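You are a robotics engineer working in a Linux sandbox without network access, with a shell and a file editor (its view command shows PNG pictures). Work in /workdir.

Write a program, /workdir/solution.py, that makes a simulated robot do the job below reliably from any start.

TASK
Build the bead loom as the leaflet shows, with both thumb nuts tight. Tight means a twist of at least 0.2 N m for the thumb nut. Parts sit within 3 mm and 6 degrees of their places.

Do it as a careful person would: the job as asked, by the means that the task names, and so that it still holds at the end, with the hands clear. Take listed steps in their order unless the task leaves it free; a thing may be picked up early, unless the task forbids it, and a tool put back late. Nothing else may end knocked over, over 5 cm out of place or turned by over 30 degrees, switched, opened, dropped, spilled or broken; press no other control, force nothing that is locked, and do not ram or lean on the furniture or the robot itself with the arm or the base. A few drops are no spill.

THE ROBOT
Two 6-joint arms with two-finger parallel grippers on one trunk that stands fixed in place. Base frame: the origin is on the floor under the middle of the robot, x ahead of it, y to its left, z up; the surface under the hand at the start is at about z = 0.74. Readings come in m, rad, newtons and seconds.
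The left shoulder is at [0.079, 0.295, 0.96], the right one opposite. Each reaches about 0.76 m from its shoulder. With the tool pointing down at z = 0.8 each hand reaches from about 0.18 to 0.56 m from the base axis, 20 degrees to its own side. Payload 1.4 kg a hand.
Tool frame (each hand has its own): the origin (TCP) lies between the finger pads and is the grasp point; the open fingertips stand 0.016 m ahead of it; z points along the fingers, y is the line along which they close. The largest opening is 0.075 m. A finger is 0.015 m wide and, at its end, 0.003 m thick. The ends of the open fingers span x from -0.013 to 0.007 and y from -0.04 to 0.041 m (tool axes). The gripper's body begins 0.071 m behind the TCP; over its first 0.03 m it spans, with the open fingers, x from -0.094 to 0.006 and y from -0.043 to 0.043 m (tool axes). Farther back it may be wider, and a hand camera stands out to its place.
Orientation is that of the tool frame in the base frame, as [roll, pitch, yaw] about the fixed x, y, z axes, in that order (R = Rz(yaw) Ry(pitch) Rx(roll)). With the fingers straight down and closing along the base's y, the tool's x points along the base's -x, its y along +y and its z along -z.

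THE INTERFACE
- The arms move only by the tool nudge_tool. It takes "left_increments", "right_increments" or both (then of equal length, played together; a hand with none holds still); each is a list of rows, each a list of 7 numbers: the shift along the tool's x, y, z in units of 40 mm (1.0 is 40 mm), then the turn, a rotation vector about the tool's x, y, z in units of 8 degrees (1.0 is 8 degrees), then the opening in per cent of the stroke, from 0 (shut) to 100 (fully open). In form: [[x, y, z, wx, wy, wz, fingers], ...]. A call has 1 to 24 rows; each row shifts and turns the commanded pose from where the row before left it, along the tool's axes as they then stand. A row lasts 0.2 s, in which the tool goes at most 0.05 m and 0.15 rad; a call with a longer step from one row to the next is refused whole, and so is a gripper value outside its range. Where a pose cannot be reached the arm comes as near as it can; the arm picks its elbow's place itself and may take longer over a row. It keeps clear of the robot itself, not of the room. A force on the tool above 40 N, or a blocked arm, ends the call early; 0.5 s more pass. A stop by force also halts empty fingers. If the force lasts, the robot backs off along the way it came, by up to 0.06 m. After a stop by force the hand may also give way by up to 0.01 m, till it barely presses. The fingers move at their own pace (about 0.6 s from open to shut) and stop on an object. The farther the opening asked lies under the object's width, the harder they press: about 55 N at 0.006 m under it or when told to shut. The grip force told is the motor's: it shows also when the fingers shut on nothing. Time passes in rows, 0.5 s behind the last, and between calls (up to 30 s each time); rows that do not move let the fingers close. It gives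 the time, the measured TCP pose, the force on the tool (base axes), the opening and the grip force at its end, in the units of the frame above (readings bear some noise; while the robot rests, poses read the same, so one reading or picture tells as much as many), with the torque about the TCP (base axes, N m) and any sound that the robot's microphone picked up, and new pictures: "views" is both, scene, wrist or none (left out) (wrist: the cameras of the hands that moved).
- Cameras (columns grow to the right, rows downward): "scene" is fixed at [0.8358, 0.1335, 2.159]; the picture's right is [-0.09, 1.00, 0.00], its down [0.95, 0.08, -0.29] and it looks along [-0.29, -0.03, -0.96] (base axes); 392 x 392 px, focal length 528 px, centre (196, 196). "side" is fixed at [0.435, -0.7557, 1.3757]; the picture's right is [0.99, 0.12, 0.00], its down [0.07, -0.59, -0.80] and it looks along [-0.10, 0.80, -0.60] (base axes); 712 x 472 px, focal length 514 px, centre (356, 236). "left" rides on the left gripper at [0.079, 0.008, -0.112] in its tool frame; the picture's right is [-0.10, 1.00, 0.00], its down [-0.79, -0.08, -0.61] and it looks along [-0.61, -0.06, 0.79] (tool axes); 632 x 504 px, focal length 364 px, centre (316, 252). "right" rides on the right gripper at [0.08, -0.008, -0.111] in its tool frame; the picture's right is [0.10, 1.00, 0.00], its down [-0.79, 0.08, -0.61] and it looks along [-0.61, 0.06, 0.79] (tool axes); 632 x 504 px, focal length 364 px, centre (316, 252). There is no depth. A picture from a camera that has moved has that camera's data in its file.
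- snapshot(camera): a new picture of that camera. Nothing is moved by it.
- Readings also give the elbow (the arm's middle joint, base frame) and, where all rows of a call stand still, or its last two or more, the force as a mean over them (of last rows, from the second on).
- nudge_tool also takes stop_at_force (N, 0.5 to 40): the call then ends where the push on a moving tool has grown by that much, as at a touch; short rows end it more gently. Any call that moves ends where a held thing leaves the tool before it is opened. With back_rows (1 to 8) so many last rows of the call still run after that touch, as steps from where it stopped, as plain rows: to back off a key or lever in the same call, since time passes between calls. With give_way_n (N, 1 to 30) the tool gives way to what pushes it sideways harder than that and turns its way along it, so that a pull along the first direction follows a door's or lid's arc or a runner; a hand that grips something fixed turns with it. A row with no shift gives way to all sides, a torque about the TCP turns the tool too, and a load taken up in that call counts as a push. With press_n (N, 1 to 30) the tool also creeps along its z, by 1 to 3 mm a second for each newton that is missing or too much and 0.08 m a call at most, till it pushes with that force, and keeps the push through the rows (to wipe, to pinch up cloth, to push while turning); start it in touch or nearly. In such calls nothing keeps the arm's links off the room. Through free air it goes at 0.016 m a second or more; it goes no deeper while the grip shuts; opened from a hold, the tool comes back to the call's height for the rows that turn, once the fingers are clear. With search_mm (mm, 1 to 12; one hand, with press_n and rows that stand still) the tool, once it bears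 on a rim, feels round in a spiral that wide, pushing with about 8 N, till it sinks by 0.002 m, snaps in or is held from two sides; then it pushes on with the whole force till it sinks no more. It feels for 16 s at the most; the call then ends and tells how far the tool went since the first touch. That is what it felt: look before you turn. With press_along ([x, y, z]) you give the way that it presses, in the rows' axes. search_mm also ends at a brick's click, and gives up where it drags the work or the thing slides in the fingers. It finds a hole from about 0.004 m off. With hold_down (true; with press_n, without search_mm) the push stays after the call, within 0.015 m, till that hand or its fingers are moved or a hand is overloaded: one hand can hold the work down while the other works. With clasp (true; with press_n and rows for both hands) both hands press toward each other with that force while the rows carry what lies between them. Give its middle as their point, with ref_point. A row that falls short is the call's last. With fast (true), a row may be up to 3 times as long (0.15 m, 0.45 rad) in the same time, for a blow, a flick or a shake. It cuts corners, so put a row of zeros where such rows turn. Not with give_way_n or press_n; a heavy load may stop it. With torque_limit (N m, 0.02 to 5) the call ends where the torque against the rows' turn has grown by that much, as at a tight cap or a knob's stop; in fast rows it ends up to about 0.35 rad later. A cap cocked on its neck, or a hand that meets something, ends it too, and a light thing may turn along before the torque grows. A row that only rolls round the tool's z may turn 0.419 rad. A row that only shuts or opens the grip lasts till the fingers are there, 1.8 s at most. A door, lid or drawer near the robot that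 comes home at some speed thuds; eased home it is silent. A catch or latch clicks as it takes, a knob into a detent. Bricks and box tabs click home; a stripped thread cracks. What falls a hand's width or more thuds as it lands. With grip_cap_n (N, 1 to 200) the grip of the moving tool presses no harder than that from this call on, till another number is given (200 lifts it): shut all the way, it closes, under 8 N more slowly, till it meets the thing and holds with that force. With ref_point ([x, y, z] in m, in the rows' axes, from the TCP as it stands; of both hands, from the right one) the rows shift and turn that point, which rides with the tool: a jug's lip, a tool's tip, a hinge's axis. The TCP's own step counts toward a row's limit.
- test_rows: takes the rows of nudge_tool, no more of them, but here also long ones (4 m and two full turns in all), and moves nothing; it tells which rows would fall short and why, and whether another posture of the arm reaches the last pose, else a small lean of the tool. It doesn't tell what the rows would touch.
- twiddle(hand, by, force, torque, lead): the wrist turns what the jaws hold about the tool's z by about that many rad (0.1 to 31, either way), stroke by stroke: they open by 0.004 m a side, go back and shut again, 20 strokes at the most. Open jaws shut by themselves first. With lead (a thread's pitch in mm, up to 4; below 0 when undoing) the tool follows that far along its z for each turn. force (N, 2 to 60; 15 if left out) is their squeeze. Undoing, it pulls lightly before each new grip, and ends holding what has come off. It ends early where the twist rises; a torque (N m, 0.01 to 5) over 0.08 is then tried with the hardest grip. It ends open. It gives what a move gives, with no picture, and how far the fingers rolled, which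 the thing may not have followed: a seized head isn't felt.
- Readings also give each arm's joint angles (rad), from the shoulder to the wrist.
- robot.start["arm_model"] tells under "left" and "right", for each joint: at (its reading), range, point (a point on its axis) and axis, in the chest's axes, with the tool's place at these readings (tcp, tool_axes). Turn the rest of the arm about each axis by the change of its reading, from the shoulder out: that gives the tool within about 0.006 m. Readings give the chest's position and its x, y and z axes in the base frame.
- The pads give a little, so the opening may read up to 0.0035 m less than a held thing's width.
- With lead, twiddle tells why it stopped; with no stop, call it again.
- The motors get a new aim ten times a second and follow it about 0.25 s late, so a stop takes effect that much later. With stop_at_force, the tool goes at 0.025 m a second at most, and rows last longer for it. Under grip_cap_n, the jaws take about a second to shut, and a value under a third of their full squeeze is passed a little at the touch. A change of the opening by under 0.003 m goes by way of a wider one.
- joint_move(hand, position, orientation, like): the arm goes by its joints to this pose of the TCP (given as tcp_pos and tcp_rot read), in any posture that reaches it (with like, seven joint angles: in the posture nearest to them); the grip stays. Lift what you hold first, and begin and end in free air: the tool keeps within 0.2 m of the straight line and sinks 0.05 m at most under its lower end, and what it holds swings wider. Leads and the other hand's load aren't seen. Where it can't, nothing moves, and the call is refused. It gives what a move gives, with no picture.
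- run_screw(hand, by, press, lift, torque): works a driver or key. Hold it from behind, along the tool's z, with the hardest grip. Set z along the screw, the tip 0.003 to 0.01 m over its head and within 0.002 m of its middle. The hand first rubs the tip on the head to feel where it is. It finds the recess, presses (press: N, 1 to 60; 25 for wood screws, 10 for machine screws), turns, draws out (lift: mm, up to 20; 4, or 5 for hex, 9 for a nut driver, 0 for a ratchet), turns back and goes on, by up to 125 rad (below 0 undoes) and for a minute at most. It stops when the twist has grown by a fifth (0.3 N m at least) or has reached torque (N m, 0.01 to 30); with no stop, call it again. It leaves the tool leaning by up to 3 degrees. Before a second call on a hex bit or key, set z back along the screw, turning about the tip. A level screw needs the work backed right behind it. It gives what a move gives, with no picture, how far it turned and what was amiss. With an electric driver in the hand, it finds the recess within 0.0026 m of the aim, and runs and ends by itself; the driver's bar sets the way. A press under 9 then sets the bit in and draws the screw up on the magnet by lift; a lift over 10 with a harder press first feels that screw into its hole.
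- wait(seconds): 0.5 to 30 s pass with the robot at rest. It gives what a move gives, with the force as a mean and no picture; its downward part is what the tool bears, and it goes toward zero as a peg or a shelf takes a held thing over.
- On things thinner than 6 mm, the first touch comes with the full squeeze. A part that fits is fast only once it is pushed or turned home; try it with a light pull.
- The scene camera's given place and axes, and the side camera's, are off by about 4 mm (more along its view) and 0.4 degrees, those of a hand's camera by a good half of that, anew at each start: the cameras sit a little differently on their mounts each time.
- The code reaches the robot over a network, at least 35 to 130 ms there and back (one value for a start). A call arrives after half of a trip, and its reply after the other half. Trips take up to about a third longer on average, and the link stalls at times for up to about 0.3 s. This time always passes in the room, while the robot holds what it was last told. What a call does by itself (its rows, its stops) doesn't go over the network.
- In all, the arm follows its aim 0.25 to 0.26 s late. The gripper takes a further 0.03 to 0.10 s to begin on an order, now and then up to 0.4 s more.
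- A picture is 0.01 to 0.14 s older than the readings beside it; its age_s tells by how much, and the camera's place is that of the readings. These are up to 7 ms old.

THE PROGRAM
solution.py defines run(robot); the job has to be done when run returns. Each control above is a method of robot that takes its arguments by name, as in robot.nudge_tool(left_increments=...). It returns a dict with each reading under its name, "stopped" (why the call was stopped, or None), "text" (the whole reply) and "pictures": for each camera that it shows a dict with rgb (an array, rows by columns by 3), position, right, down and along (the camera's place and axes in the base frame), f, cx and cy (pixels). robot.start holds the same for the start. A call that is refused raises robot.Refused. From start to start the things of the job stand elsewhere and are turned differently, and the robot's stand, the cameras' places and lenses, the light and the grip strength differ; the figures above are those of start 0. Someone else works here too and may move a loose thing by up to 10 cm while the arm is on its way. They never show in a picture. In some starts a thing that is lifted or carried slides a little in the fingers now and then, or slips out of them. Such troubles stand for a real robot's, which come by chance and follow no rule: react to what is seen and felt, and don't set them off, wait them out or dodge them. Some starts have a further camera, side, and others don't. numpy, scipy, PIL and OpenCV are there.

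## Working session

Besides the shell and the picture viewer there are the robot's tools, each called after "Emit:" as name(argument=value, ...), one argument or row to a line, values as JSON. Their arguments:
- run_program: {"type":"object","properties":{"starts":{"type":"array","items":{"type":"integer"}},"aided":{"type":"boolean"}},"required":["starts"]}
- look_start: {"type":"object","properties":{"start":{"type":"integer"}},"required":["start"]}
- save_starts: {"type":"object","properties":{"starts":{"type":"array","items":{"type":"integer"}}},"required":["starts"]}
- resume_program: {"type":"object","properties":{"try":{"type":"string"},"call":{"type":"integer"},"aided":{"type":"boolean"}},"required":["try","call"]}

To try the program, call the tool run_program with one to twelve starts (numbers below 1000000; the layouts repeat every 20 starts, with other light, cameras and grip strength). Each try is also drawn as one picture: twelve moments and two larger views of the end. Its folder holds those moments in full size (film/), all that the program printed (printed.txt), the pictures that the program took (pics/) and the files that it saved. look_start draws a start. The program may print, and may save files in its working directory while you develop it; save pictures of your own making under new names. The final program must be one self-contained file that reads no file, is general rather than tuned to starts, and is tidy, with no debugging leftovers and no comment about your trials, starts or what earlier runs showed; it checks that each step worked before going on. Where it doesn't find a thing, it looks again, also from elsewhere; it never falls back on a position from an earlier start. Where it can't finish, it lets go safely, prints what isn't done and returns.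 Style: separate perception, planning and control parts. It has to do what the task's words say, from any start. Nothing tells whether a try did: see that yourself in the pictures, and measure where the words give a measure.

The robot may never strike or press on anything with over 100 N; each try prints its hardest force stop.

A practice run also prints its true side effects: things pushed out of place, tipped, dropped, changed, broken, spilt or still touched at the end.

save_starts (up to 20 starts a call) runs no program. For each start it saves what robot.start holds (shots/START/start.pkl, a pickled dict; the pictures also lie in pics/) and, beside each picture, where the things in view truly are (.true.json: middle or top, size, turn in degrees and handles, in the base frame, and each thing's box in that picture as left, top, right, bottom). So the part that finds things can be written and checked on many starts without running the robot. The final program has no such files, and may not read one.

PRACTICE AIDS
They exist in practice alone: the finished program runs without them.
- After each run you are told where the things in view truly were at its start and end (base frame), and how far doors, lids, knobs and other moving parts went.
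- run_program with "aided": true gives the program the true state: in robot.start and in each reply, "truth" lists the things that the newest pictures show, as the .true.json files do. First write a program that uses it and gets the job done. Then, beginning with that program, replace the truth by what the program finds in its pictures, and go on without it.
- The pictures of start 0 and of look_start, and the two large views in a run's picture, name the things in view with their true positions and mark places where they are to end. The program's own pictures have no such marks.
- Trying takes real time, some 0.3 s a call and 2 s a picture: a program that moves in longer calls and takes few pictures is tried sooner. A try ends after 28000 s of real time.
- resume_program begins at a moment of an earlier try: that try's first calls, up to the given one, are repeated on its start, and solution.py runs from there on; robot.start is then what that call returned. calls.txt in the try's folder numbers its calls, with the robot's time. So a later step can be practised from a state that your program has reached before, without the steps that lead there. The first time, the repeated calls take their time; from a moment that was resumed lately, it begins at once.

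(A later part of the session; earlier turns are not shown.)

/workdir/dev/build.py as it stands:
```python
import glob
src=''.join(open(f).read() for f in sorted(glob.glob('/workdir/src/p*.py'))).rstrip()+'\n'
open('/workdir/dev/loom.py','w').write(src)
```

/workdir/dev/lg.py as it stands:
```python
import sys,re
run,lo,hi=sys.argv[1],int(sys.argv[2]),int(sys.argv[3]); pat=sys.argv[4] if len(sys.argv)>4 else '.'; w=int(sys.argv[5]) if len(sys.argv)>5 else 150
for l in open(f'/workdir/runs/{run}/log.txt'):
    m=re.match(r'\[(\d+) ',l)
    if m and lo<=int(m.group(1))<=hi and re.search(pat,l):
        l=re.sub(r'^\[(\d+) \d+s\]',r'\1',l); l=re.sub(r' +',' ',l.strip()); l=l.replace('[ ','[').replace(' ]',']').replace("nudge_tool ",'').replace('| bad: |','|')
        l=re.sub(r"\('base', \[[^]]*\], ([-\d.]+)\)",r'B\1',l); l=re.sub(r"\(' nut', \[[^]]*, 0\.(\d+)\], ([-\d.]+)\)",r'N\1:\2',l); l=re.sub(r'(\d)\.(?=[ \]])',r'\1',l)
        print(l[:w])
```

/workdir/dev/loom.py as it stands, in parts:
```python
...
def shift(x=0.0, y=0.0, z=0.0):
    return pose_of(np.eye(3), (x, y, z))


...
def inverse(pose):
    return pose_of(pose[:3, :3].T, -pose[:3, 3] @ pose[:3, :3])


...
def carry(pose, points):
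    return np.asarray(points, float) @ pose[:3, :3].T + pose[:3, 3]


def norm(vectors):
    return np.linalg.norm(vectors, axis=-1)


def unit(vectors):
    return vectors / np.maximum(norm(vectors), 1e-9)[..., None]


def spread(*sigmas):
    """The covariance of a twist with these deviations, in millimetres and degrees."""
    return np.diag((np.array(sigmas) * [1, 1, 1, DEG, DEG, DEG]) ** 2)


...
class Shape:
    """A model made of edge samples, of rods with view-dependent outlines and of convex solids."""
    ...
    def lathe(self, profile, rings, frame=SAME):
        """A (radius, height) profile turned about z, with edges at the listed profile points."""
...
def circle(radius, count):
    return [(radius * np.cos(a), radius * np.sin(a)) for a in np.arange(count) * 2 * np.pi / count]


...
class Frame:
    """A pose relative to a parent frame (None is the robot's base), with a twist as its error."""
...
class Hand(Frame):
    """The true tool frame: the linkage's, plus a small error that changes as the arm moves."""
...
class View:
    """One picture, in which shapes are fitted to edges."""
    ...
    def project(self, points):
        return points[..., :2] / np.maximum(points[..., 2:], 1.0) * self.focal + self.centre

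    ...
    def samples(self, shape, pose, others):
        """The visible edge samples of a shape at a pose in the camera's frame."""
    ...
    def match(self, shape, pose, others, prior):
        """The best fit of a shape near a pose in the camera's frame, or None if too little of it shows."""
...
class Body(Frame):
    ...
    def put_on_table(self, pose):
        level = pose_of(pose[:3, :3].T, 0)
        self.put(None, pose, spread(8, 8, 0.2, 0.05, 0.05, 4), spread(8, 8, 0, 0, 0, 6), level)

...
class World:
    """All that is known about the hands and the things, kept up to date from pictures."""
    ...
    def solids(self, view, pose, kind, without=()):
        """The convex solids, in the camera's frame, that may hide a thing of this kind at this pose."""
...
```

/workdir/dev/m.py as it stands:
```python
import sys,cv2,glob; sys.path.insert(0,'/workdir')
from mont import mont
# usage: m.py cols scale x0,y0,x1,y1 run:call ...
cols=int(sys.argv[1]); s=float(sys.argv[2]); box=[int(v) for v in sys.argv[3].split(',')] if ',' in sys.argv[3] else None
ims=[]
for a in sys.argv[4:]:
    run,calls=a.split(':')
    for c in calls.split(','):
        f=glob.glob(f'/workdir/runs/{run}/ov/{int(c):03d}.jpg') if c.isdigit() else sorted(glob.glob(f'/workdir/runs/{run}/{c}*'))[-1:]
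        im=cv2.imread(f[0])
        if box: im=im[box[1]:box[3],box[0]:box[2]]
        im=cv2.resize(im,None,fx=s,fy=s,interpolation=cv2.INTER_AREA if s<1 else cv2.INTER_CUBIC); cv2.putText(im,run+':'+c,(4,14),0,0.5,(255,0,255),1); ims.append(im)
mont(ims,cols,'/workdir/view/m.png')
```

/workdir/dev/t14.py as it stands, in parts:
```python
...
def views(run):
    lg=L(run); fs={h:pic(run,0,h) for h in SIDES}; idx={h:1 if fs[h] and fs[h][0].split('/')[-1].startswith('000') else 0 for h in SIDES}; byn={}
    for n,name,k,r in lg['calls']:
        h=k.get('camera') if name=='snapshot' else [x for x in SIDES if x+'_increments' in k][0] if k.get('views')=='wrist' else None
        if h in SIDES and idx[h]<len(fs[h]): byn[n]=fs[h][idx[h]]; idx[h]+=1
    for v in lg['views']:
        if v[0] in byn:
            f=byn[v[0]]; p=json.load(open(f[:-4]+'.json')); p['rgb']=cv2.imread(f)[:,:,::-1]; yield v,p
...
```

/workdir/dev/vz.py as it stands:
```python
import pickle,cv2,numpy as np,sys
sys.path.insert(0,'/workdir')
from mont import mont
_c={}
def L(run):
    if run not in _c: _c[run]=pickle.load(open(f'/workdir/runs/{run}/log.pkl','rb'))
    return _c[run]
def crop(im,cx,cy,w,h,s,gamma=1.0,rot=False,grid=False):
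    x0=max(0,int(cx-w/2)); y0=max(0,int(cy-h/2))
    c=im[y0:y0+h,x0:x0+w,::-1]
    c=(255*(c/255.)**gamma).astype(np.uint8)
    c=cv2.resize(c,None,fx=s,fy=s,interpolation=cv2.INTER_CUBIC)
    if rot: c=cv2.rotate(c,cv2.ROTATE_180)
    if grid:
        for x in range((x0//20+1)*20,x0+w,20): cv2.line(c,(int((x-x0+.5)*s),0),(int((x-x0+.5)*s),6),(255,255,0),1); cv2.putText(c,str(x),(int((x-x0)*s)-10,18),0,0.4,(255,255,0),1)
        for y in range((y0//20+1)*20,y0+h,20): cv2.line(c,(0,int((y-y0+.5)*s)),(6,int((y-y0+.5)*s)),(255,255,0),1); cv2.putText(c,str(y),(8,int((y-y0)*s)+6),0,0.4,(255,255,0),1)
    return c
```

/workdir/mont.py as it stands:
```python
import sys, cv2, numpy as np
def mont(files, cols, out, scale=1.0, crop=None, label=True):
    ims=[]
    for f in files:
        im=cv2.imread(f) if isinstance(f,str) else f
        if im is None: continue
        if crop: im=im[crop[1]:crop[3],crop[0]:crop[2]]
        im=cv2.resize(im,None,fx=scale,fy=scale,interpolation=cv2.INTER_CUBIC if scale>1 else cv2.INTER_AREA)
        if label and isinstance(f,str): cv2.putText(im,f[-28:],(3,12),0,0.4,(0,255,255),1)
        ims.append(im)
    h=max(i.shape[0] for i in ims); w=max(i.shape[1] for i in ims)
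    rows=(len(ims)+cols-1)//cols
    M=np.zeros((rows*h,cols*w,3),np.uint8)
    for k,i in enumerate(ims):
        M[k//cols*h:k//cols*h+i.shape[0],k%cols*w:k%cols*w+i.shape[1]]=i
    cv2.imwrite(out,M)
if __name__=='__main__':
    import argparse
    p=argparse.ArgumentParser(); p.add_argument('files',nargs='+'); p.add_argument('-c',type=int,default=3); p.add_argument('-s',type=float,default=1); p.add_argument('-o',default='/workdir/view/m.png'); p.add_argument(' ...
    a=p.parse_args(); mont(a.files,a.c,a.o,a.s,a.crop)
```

```bash
cd /workdir; python dev/lg.py 018_start36 375 480 . 170 | head -150
```

```text
375 see l base 0.92/134 reed 0.79/72 | hand [0.3 -0.2 -0.1]
375 aim [-2.5 -0.8 -4.6] 0.85
376 see l base 0.91/135 reed 0.75/71 | hand [-0.4 -0 0.1]
376 aim [0.4 -0.3 -1.7] 0.15
377 see l base 0.90/126 reed 0.78/71 | hand [-0.6 1.6 -0]
377 at [1 -0 16.7 0.2 -0.4 0.3]
377 wiggle
378 see l base 0.89/125 reed 0.73/71 | hand [-0 -0.8 -0]
378 at [-5.4 -0.6 14.5 0.5 1.1 -0.2]
378 wiggle
379 see l base 0.92/123 reed 0.72/66 | hand [-0.6 0.8 0]
379 at [-5.5 0.4 10.3 0.8 1.2 0]
380 see l base 0.91/124 reed 0.73/56 | hand [0.3 -0.7 -0.2]
380 at [-4.2 0.1 3.4 0.5 0.5 -0.1]
380 wiggle
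381 see l base 0.92/124 reed 0.76/54 | hand [-0.2 0.1 -0.1]
381 at [-5 0.3 3.3 0.4 2 0]
381 wiggle
382 see l base 0.92/122 reed 0.76/56 | hand [-0.4 0.4 0]
382 at [-4.3 0.3 3.2 0.4 1 0.1]
382 wiggle
383 see l base 0.90/123 reed 0.73/56 | hand [-0 -0.1 -0.1]
383 at [-2.1 0.6 2.9 0.4 0.9 0]
384 TROUBLE the reed does not go into its place
387 see l base 0.90/140 reed 0.84/72 | hand [-0 1.3 -0.1]
388 see l base 0.91/136 reed 0.77/72 | hand [-1 -0.5 0.2]
388 aim [2.9 -2.1 8] 1.05
389 see l base 0.91/136 reed 0.77/72 | hand [-0.1 0.6 0.1]
389 aim [-0.3 -2.1 4.3] 0.68
390 see l base 0.91/137 reed 0.78/72 | hand [-0.3 -0.2 -0.1]
390 aim [1.2 -2.1 2.7] 0.24
391 see l base 0.91/136 reed 0.74/72 | hand [-0.3 0.4 0.1]
391 aim [-0.4 -2.4 1.1] 0.40
392 see l base 0.90/126 reed 0.79/72 | hand [-0.2 0.4 -0.1]
392 aim [-0.8 -1.7 -0.3] 0.04
393 see l base 0.91/125 reed 0.76/72 | hand [0 -0.6 -0.1]
393 at [1 -1 17.4 0 -0.9 0.3]
393 wiggle
394 see l base 0.90/125 reed 0.81/72 | hand [-0.5 0.1 -0.2]
394 at [-1.2 0.6 16.8 0.4 0.4 0.2]
394 wiggle
395 see l base 0.91/124 reed 0.75/54 | hand [-0 -0.5 -0]
395 at [-5.5 0.6 4.7 0.4 1.6 -0.1]
396 see l base 0.91/123 reed 0.77/55 | hand [0.1 0.5 -0.1]
396 at [-4.7 0.5 3 0.3 1.1 -0]
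397 see l base 0.90/125 reed 0.77/54 | hand [-0.1 -0.3 -0]
397 at [-4.2 0.5 2.9 0.3 0.9 -0]
397 wiggle
398 see l base 0.90/121 reed 0.71/55 | hand [-0.4 0.2 -0]
398 at [-3.6 0.3 3 0.3 0.8 0.1]
398 wiggle
399 see l base 0.90/120 reed 0.78/56 | hand [-0.3 1 0.2]
399 at [-2.7 0.2 3.2 0 1.5 -0.1]
399 wiggle
400 see l base 0.90/119 reed 0.71/54 | hand [-0.2 0.3 0.1]
400 at [-2.4 0.3 2.9 0.4 0.9 -0.1]
402 see l base 0.92/124 reed 0.77/71 | hand [-0.4 -0.1 -0.1]
402 aim [-3.8 -0.6 -5.5] 0.92
403 see l base 0.91/128 reed 0.76/71 | hand [-0.1 -0 -0.1]
403 aim [1.4 -1.6 1.1] 0.17
404 see l base 0.91/126 reed 0.77/71 | hand [0 0.2 0]
404 aim [-2 -0.4 -3.4] 0.45
405 see l base 0.91/126 reed 0.76/71 | hand [-0.2 0.1 0.2]
405 aim [0.1 -0.5 -0.9] 0.26
406 see l base 0.91/124 reed 0.76/71 | hand [-0.3 0.8 -0.1]
406 at [1.3 -0.2 16.5 0.1 -0.6 0.1]
406 wiggle
407 see l base 0.91/124 reed 0.71/67 | hand [-0.1 -0.7 -0.2]
407 at [-5.4 0.3 11.8 0.4 1.2 -0.1]
408 see l base 0.89/124 reed 0.74/51 | hand [0.3 -0.2 -0.1]
408 at [-4.8 0.3 2.5 0.2 0.7 -0.1]
409 see l base 0.91/123 reed 0.74/51 | hand [0 -0.1 -0.1]
409 at [-4.4 0.3 2.5 0.2 0.6 -0.1]
409 wiggle
410 see l base 0.90/119 reed 0.76/52 | hand [-0.7 0.4 0.1]
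410 at [-3.9 0.2 2.7 0.2 0.7 -0.1]
410 wiggle
411 see l base 0.90/120 reed 0.72/53 | hand [-0.1 0.8 0.1]
411 at [-2.8 0.3 2.8 0.4 0.6 0]
411 wiggle
412 see l base 0.90/123 reed 0.72/51 | hand [-0.1 -0.4 -0.1]
412 at [-2.2 0.6 2.6 0.3 0.7 -0.2]
414 see l base 0.92/125 reed 0.77/70 | hand [-0.2 0.1 0.1]
414 aim [-2.2 0.2 -4.6] 0.79
415 see l base 0.90/126 reed 0.77/70 | hand [-0.2 -0.3 -0.2]
415 aim [0.5 -1 -1.5] 0.33
416 see l base 0.91/122 reed 0.77/70 | hand [-0.5 0.5 0]
416 at [1.8 0.4 16.1 0.3 -0.7 0.1]
416 wiggle
417 see l base 0.91/125 reed 0.76/67 | hand [-0.2 -0.2 -0]
417 at [-5.4 0.4 11.8 0.1 1.2 -0]
418 see l base 0.90/122 reed 0.71/51 | hand [0.3 -0.2 -0.2]
418 at [-3.7 0.3 3 -0.1 0.2 -0]
419 see l base 0.90/122 reed 0.71/53 | hand [-0.1 0.1 0.1]
419 at [-2.2 0.2 3.3 0 0 -0]
419 wiggle
420 see l base 0.89/122 reed 0.74/51 | hand [-0.2 -0.1 -0.1]
420 at [-5 0.3 2.7 0.3 1 -0]
420 wiggle
421 see l base 0.90/120 reed 0.74/52 | hand [-0.5 1 0.2]
421 at [-3 0.3 2.8 0.5 0.5 0.1]
421 wiggle
422 see l base 0.89/120 reed 0.70/50 | hand [-0.1 -0.7 -0.3]
422 at [-2.2 0.6 2.7 0.3 0.7 0.1]
423 TROUBLE the reed does not go into its place
426 see l base 0.93/140 reed 0.81/70 | hand [0.1 0.9 -0.2]
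427 see l base 0.90/128 reed 0.78/70 | hand [-0.7 -0 0.3]
427 aim [2.3 -1.3 8.4] 1.33
428 see l base 0.90/128 reed 0.75/70 | hand [-0.1 -0.4 -0.1]
428 aim [1.5 -1.4 5.9] 0.50
429 see l base 0.90/128 reed 0.77/70 | hand [-0.6 -0 -0.2]
429 aim [-0.4 -1.4 1.8] 0.41
430 see l base 0.91/125 reed 0.76/70 | hand [0.2 -0.1 -0.1]
430 at [1.1 -0.1 16.4 0.1 -0.8 0.2]
430 wiggle
431 see l base 0.93/122 reed 0.69/58 | hand [-0.4 0.3 -0.2]
431 at [-5.5 0.6 6.9 0.2 1.5 -0.1]
432 see l base 0.90/122 reed 0.70/50 | hand [0.1 -0.7 -0.1]
432 at [-3.9 0.4 2.6 -0 0.7 -0]
433 see l base 0.91/117 reed 0.68/50 | hand [-0.2 0.7 0]
433 at [-3.6 0.3 2.6 -0 0.6 -0]
433 wiggle
434 see l base 0.89/118 reed 0.75/52 | hand [-0.2 0.2 0.1]
434 at [-3.6 0.3 2.6 0.4 0.7 0]
434 wiggle
435 see l base 0.92/118 reed 0.73/54 | hand [-0.3 0.4 -0.2]
435 at [-2.2 0.3 2.5 0.3 0.6 0]
435 wiggle
436 see l base 0.89/122 reed 0.70/53 | hand [-0 -0.2 -0.2]
436 at [-2.1 0.4 2.6 0.2 0.7 0]
438 see l base 0.92/125 reed 0.80/70 | hand [-0.3 -0.2 0.1]
438 aim [-2 -1 -3.2] 0.91
439 see l base 0.91/126 reed 0.79/70 | hand [-0.1 0.2 0.1]
439 aim [-2.1 -0.7 -3.9] 0.72
440 see l base 0.90/125 reed 0.77/70 | hand [-0.2 0.2 -0.1]
440 aim [-2.2 -0 -4.2] 0.65
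441 see l base 0.90/127 reed 0.73/70 | hand [-0.2 -0.1 0]
441 aim [1.6 -0.8 -1] 0.15
442 see l base 0.91/126 reed 0.83/70 | hand [-0.1 -0 -0.1]
442 aim [-2 -1.1 -2.8] 0.64
443 see l base 0.92/123 reed 0.81/69 | hand [0.2 -0.5 -0.1]
443 at [-2.2 0.5 14.2 0.2 0.1 0]
444 see l base 0.91/121 reed 0.72/66 | hand [-0.5 0.6 -0.2]
444 at [-2.2 0.2 10.7 -0 -0.2 -0]
444 wiggle
445 see l base 0.90/124 reed 0.66/58 | hand [0.1 -0.4 0.2]
445 at [-5.5 0.3 6.7 0 1.3 -0]
446 see l base 0.90/121 reed 0.71/53 | hand [-0.2 0.1 -0]
446 at [-2.3 0.4 3 -0.1 0.1 0]
446 wiggleException ignored on flushing sys.stdout:
BrokenPipeError: [Errno 32] Broken pipe
```

```bash
cd /workdir; python dev/m.py 2 1.3 200,150,750,600 018_start36:377,383,319,313 ; python dev/lg.py 018_start36 309 330 . 170
```

```text
309 see r base 0.90/124 rolle 0.79/105 | hand [0 -0.3 -0]
309 done 9
309 plan reed left 0.19 8 11.50
312 see l rest 0.67/176 reed 0.70/104 | hand [-0.6 -0 -0.4]
313 see l rest 0.60/168 reed 0.81/101 | hand [-1 -0 0.1]
313 aim [2.2 0.1 2.1] 0.44
314 see l rest 0.59/164 reed 0.84/101 | hand [0.2 0 0.2]
314 aim [-1 0.4 -0.3] 0.11
315 see l rest 0.58/155 reed 0.78/100 | hand [-0.2 -0.9 -0.2]
315 at grasp [0.5 0.5 1.5] [0.5 0.5 1.5]
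318 see l reed 0.78/73 | hand [-0.6 0.2 -0]
318 in hand [-1.6 -0.1 -1 0.1 0.8 0.2] 10.70
319 see l base 0.88/147 reed 0.82/73 | hand [-1.1 0.5 -0.1]
320 see l base 0.89/139 reed 0.79/73 | hand [-1.2 -0.4 0.1]
320 aim [0.6 0.3 -4.1] 0.51
321 see l base 0.88/144 reed 0.77/73 | hand [-0.2 -0.1 -0.2]
321 aim [-1.2 0.1 -6.4] 0.56
322 see l base 0.87/144 reed 0.78/73 | hand [-0.1 0.1 0]
322 aim [-1.9 0.3 -4.2] 0.77
323 see l base 0.88/137 reed 0.80/73 | hand [-0.1 0.2 -0.1]
323 aim [0.4 -0.3 -2.2] 0.41
324 see l base 0.89/137 reed 0.77/73 | hand [-0.6 0.5 -0.3]
324 at [0.7 0.3 16.3 0.2 -0.1 0.1]
324 wiggle
325 see l base 0.88/165 reed 0.73/70 | hand [0.1 -1 0]
325 at [-3.7 0.6 10.5 0.3 0.6 -0.2]
326 see l base 0.89/169 reed 0.74/61 | hand [0.1 -0 0.2]
326 at [-3.7 0.5 4.9 0.2 0.3 -0.1]
326 wiggle
327 see l base 0.86/169 reed 0.71/63 | hand [-0.6 0.4 0]
327 at [-3.3 0.3 3.4 0.1 0.8 0]
327 wiggle
328 see l base 0.89/155 reed 0.76/67 | hand [-0.3 -0.1 -0.1]
328 at [-2.4 0.6 6.1 0.3 4.1 0]
328 wiggle
329 see l base 0.90/138 reed 0.74/64 | hand [-0.4 -0.4 -0.2]
329 at [-2.8 0.5 5.8 -0.1 3.6 -0.4]
```

View /workdir/view/m.png

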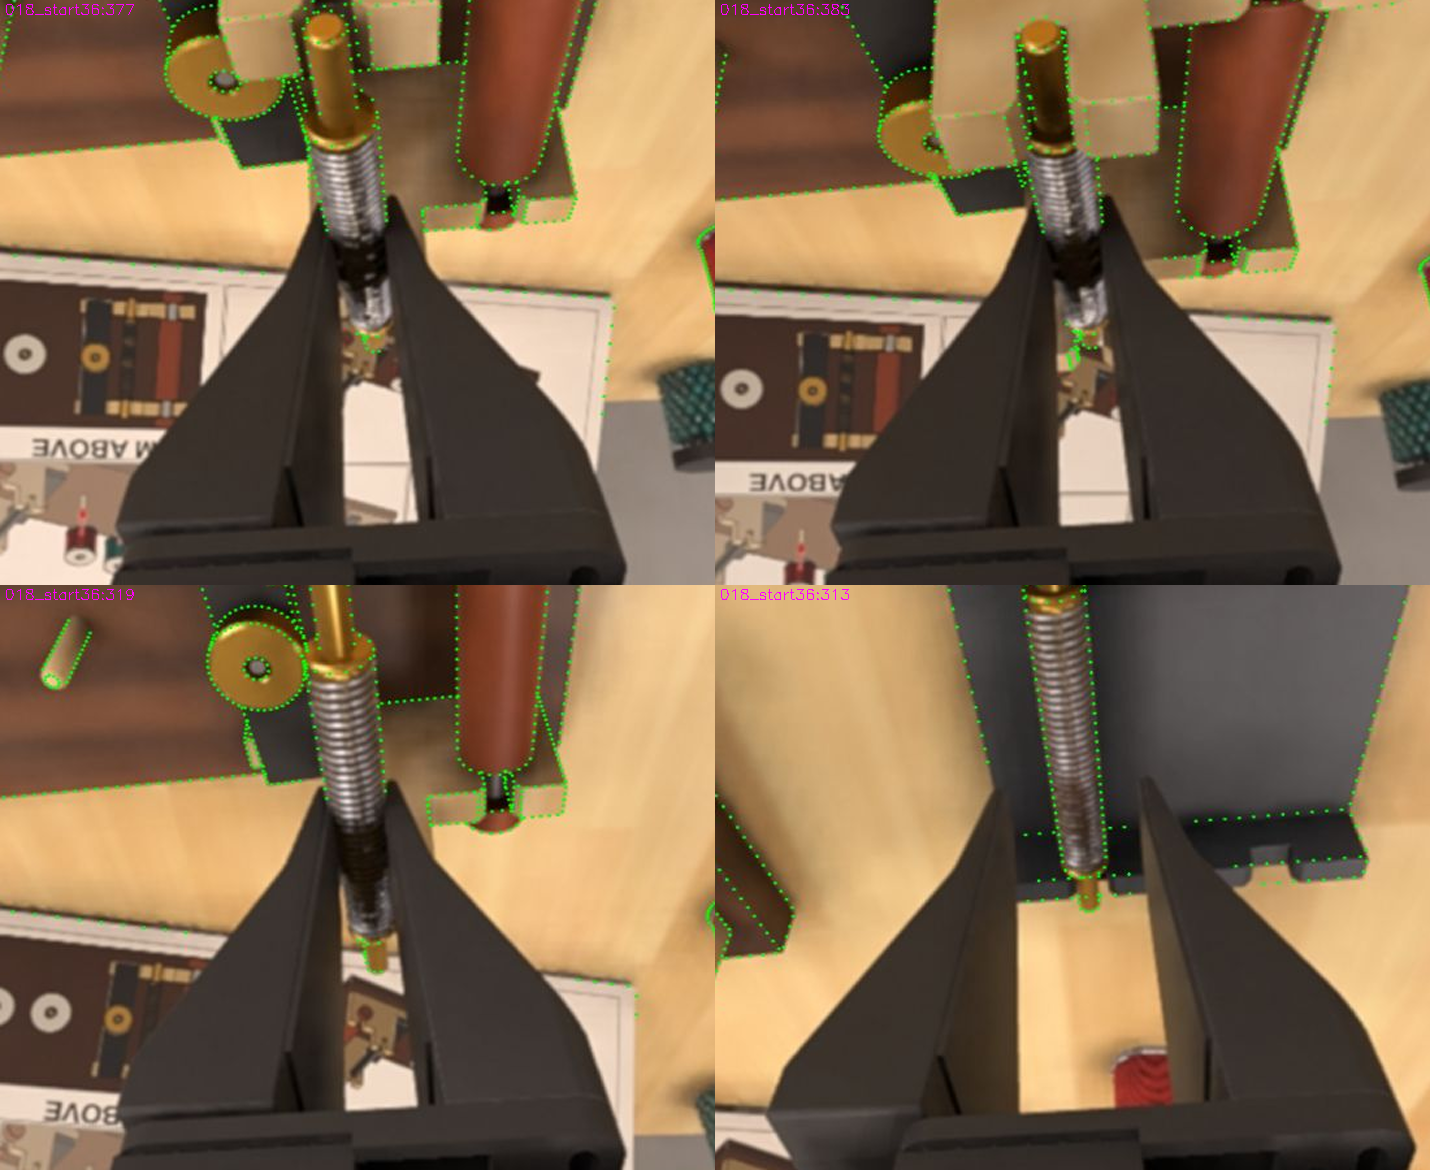

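```bash
cd /workdir; python - <<'E'
import json
th=json.load(open('shots/16/pics/000_scene.true.json'))['things']
for t in th:
    if 'reed' in t['name'] or 'roller' in t['name'] or 'spool' in t['name'] or 'rest' in t['name']: print(t)
E
cat dev/t14.py dev/off.py; ls runs/018_start36/pics | sed -n 300,310p
```

```text
{'name': 'warp roller', 'centre': [0.483, 0.385, 0.76], 'size': [0.022, 0.125, 0.022], 'yaw': -88.0, 'tilt': 9, 'foot_top_z': [0.747, 0.773], 'box': [277, 218, 289, 260]}
{'name': 'spring reed', 'centre': [0.484, 0.337, 0.76], 'size': [0.012, 0.11, 0.012], 'yaw': -88.0, 'tilt': 24, 'foot_top_z': [0.752, 0.768], 'box': [263, 218, 270, 254]}
{'name': 'teal thread spool', 'centre': [0.356, 0.067, 0.758], 'size': [0.034, 0.034, 0.036], 'yaw': 130.0, 'tilt': 0, 'foot_top_z': [0.74, 0.776], 'box': [182, 169, 194, 183]}
{'name': 'warp roller', 'centre': [0.529, -0.182, 0.76], 'size': [0.022, 0.125, 0.022], 'yaw': -65.0, 'tilt': 9, 'foot_top_z': [0.747, 0.773], 'box': [88, 191, 101, 232]}
{'name': 'spring reed', 'centre': [0.549, -0.226, 0.76], 'size': [0.012, 0.11, 0.012], 'yaw': -65.0, 'tilt': 24, 'foot_top_z': [0.752, 0.768], 'box': [75, 197, 82, 233]}
{'name': 'red thread spool', 'centre': [0.673, 0.361, 0.758], 'size': [0.034, 0.034, 0.036], 'yaw': 115.0, 'tilt': 0, 'foot_top_z': [0.74, 0.776], 'box': [256, 296, 270, 309]}
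from off import *
import glob,collections
def pic(run,n,h,off=0):
    f=glob.glob(f'/workdir/runs/{run}/pics/*_{h}.png'); return sorted(f)
def views(run):
    lg=L(run); fs={h:pic(run,0,h) for h in SIDES}; idx={h:1 if fs[h] and fs[h][0].split('/')[-1].startswith('000') else 0 for h in SIDES}; byn={}
    for n,name,k,r in lg['calls']:
        h=k.get('camera') if name=='snapshot' else [x for x in SIDES if x+'_increments' in k][0] if k.get('views')=='wrist' else None
        if h in SIDES and idx[h]<len(fs[h]): byn[n]=fs[h][idx[h]]; idx[h]+=1
    for v in lg['views']:
        if v[0] in byn:
            f=byn[v[0]]; p=json.load(open(f[:-4]+'.json')); p['rgb']=cv2.imread(f)[:,:,::-1]; yield v,p
if __name__=='__main__':
  res=collections.defaultdict(list)
  for run in ['015_start4','015_start7','015_start12','015_start14','015_start16']:
    for (n,h,q,d,H,C,bs),p in views(run):
        if n>320 or run.endswith('4') and 226<n<400: continue
        w=World(); hand=w.hands[h]; hand.width=40
        for k,M in bs: w.add(KINDS[k]).put_on_table(M)
        cam=Frame(w.filter,None,C,np.zeros((6,6))); v=None
        for b in w.bodies:
            P=inverse(C)@b.pose; dist=norm(P[:3,3])
            if b.kind.name in('nut','bar','teal spool','red spool') and abs(b.pose[2,3]-740)<1 and dist<230:
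                v=v or View(p,cam); sol=w.solids(v,b.pose,b.kind,[b])+[pl@inverse(inverse(C)@H@shift(y=s*20)) for s in(1,-1) for pl in Hand.FINGERS[s].planes]
                m=v.match(b.kind.shape,P,sol,spread(4,4,4,.1,.1,1))
                if m and m.count>60: res[b.kind.name[-5:]].append((unit(P[:3,3])@P[:3,:3]@m.twist[:3],m.score))
  for k,x in res.items(): x=np.array(x); print(k,len(x),'ray %.1f +- %.1f score %.2f'%(x[:,0].mean(),x[:,0].std(),x[:,1].mean()))
exec(open('/workdir/dev/build.py').read())
from harness import *
from vz import L, crop, mont
def rd(r,h): return pose_of(Rotation.from_euler('xyz',r[h+'_tcp_rot']).as_matrix(),np.array(r[h+'_tcp_pos'])*1000)
303_right.png
306_right.json
306_right.png
308_right.json
308_right.png
314_right.json
314_right.png
315_right.json
315_right.png
316_right.json
316_right.png
```

```bash
cd /workdir/dev; cat > t21.py <<'E'
from t14 import *
c=[]
for run in ['018_start36','018_start27','018_start34','018_start20']:
    for (n,h,q,d,H,C,bs,wd),p in views(run):
        if n>308: break
        for k,M in bs:
            if k=='reed':
                P=inverse(C)@M; e=carry(P,[[-56,0,0],[56,0,0]]); 
                if (e[:,2]<20).any(): continue
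                px=e[:,:2]/e[:,2:]*p['f']+[p['cx'],p['cy']]
                if (px>5).all() and (px<[625,500]).all(): c.append((norm(px[0]-px[1])/(1+2*abs(unit(P[:3,3])@P[:3,0])),run,n,P,p))
c.sort(key=lambda x:-x[0]); ims=[]; seen=set()
for s,run,n,P,p in c:
    if (run,n//6) in seen: continue
    seen.add((run,n//6))
    ax=P[:3,0]; side=unit(np.cross(ax,P[:3,3]))
    u,v=np.meshgrid(np.arange(-62,62,.1),np.arange(-10,10,.1)); pts=P[:3,3]+u[...,None]*ax+v[...,None]*side
    px=pts[...,:2]/pts[...,2:]*p['f']+[p['cx']-.5,p['cy']-.5]
    im=cv2.remap(np.ascontiguousarray(p['rgb'][:,:,::-1]),px.astype(np.float32),None,cv2.INTER_CUBIC)
    for x in range(-60,61,5): cv2.line(im,(620+10*x,0),(620+10*x,10 if x%10 else 20),(255,0,255),1)
    for y in(-5.7,5.7,-2.8,2.8): cv2.line(im,(0,int(100+10*y)),(40,int(100+10*y)),(255,0,255),1)
    cv2.putText(im,'%s %d cos %.2f d %.0f'%(run,n,unit(P[:3,3])@ax,norm(P[:3,3])),(50,190),0,.5,(255,0,255)); ims.append(im)
    if len(ims)==6: break
cv2.imwrite('/workdir/view/m.png',np.vstack(ims))
E
python t21.py
```

```text
(no output)
```

View /workdir/view/m.png

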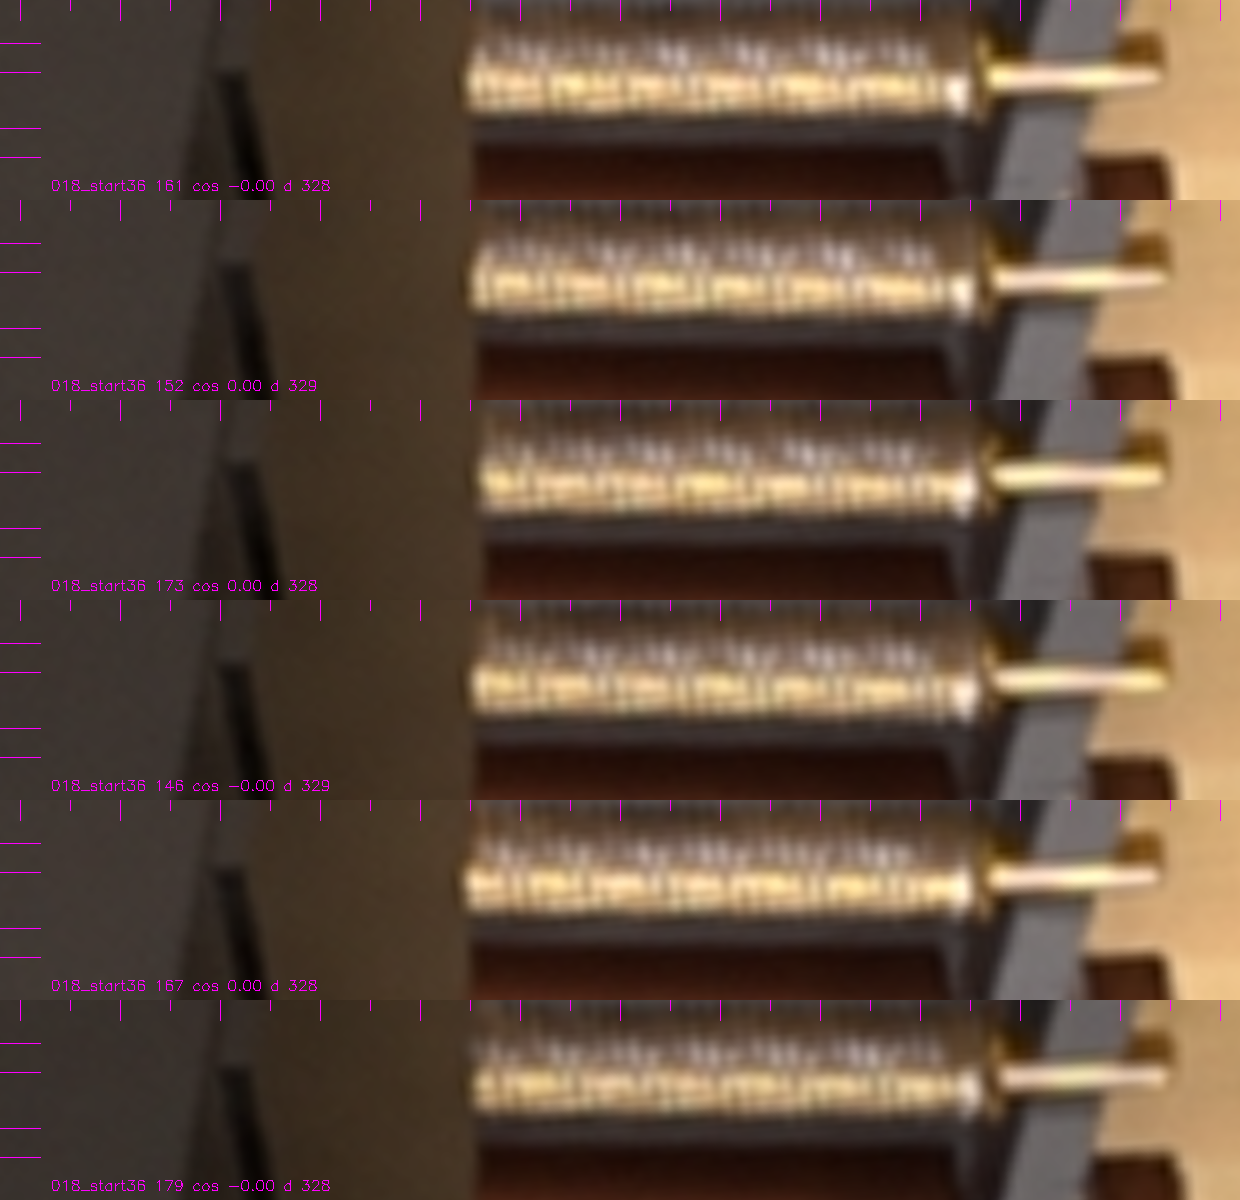

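```bash
cd /workdir/dev; cat > t22.py <<'E'
from t14 import *
ims=[]
for run,ns in [('018_start36',(313,318,319,324)),('018_start27',(313,324,330,334)),('018_start34',(319,325,330,334))]:
    vs={v[0]:(v,p) for v,p in views(run) if 300<v[0]<340}
    for n in ns:
        n=min(vs,key=lambda m:abs(m-n)); (n,h,q,d,H,C,bs,wd),p=vs[n]
        M=min((M for k,M in bs if k=='reed'),key=lambda M:norm(M[:3,3]-H[:3,3])); P=inverse(C)@M
        v=View(p,None); e=min((-1,1),key=lambda e:norm(carry(P,[e*40,0,0]))); c=v.project(carry(P,[e*42,0,0])); S=3.6
        x0,y0=c-[40,55]; A=np.array([[S,0,-S*x0],[0,S,-S*y0]]); im=cv2.warpAffine(np.ascontiguousarray(p['rgb'][:,:,::-1]),A,(290,400),flags=cv2.INTER_CUBIC)
        for px in v.samples(REED.shape,P,[]).pixels: cv2.circle(im,tuple(int(t) for t in (px-[x0,y0])*S),1,(0,255,0),-1)
        cv2.putText(im,'%s %d'%(run[-2:],n),(5,15),0,.5,(255,0,255)); ims.append(im)
mont(ims,4,'/workdir/view/m.png')
E
python t22.py
```

```text
(no output)
```

View /workdir/view/m.png

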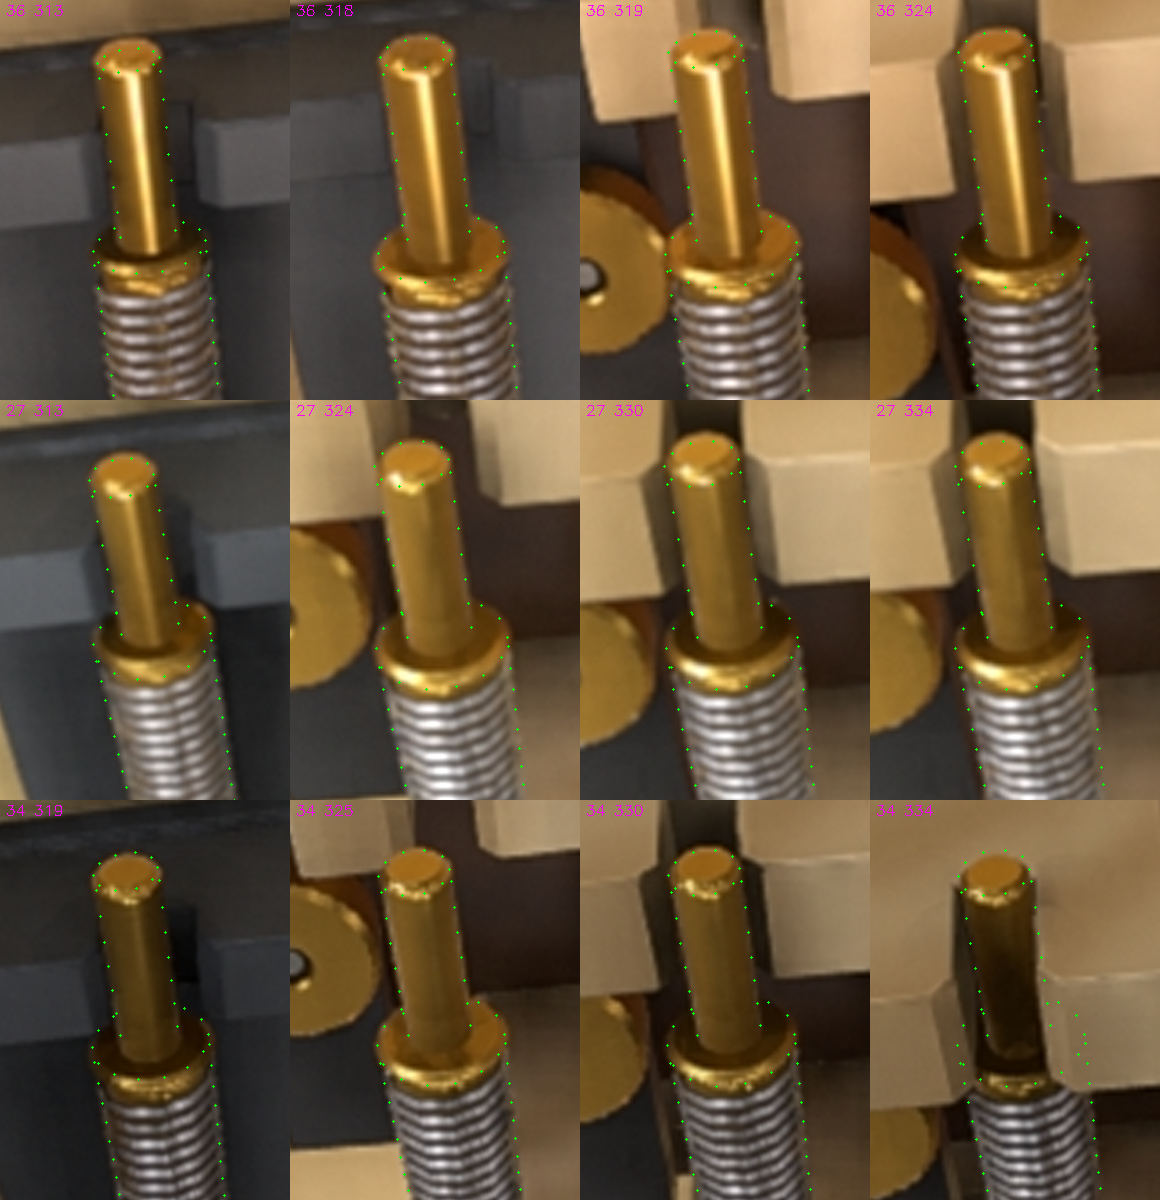

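```bash
cd /workdir/dev; grep -h "in hand" ../runs/018_start36/log.txt | awk '{print $NF}' | xargs; cat > t23.py <<'E'
from t14 import *
def reed(rc,ra,xe,xc,rings,rcap=None,xk=35.3):
    s=Shape(2.5); rcap=rcap or rc
    half=[(rc,xk),(rcap,xk),(rcap,xc),(ra,xc),(ra,xe),(0,xe)]
    half[1]=(rcap+1e-3,xk); half[2]=(rcap+1e-3,xc)
    pr=[(r,-z) for r,z in half[::-1]]+half
    s.lathe(pr,[6+i for i in rings]+[5-i for i in rings],ALONG_X); return s
vs=[(v,p) for v,p in views('018_start36') if v[0] in (380,381,382,383,396,397,398,399,400,409,410,411,412,434,435,436, 319,320,321,322,323,324)]
data=[]
for (n,h,q,d,H,C,bs,wd),p in vs:
    M=min((M for k,M in bs if k=='reed'),key=lambda M:norm(M[:3,3]-H[:3,3])); B=[M for k,M in bs if k=='base'][0]
    w=World(); hand=w.hands[h]
    for b in w.bodies: b.found=False
    for k,N in bs:
        if N is not M: w.add(KINDS[k]).put_on_table(N)
    v=View(p,Frame(w.filter,None,C,np.zeros((6,6))))
    sol=w.solids(v,M,REED,[])+[pl@inverse(inverse(C)@H@shift(y=s*wd/2)) for s in(1,-1) for pl in Hand.FINGERS[s].planes]
    data.append((n,v,inverse(C)@M@shift(3.85,0,-2.7),sol))
for name,s in [('old',REED.shape),('6/3',reed(6,3,55,37.3,[2,4])),('5.7/3',reed(5.7,3,55,37.3,[2,4],6)),('5.85/2.9',reed(5.85,2.9,54.7,37.2,[2,4],5.9)),('6/3+k',reed(6,3,55,37.3,[1,2,4])),('6/3 54.5',reed(6,3,54.5,37,[2,4])),('6/3 54.5 k',reed(6,3,54.5,37,[1,2,4],6,35))]:
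    r=[]
    for n,v,P,sol in data:
        m=v.match(s,P,sol,spread(2.5,1,2.5,0,2,1)); r.append(np.r_[m.twist*[1,1,1,57,57,57],100*m.score])
    r=np.array(r); print(name,'air',r[:6].mean(0),r[:6].std(0)[[0,2,4]],'seat',r[6:].mean(0),r[6:].std(0)[[0,2,4]])
E
python t23.py
```

```text
29.40 29.30 29.10 29.40 21.00 20.70 24.90 24.70 20.80 20.70 10.70 10.80
old air [-3.  -0.   1.5  0.  -1.1  0.2 75.2] [0.9 1.4 1.2] seat [-1.5 -0.4  1.5  0.  -0.6 -0.3 70.8] [1.  1.2 1.4]
6/3 air [-1.5 -0.1 -0.3  0.  -1.2  0.2 75.4] [0.6 1.1 0.9] seat [ 0.3 -0.3  0.6  0.  -1.1  0.1 72. ] [0.9 0.4 1.4]
5.7/3 air [-2.2 -0.1  0.7  0.  -0.6  0.1 68.9] [0.1 0.1 0.2] seat [ 0.1 -0.6  0.7  0.  -0.8 -0.3 69.5] [0.6 0.9 1.1]
5.85/2.9 air [-2.5 -0.   0.8  0.  -1.   0.2 75. ] [0.7 1.2 0.9] seat [-0.9 -0.4  0.8  0.  -0.3 -0.2 71.6] [0.9 0.9 1.1]
6/3+k air [-1.7 -0.1 -0.   0.  -0.8  0.2 75.8] [0.1 0.2 0.1] seat [ 0.2 -0.3  0.3  0.  -0.5  0.1 73.1] [0.5 0.4 0.3]
6/3 54.5 air [-1.8 -0.2 -0.2  0.  -1.9  0.2 74.3] [1.  1.5 1.3] seat [-0.4 -0.3  0.8  0.  -0.9  0.1 71.4] [0.7 0.5 1.2]
6/3 54.5 k air [-2.3 -0.1  0.4  0.  -1.4  0.2 74.3] [0.6 1.1 0.8] seat [-0.2 -0.3  0.4  0.  -0.7  0.1 72.9] [0.6 0.5 0.3]
```

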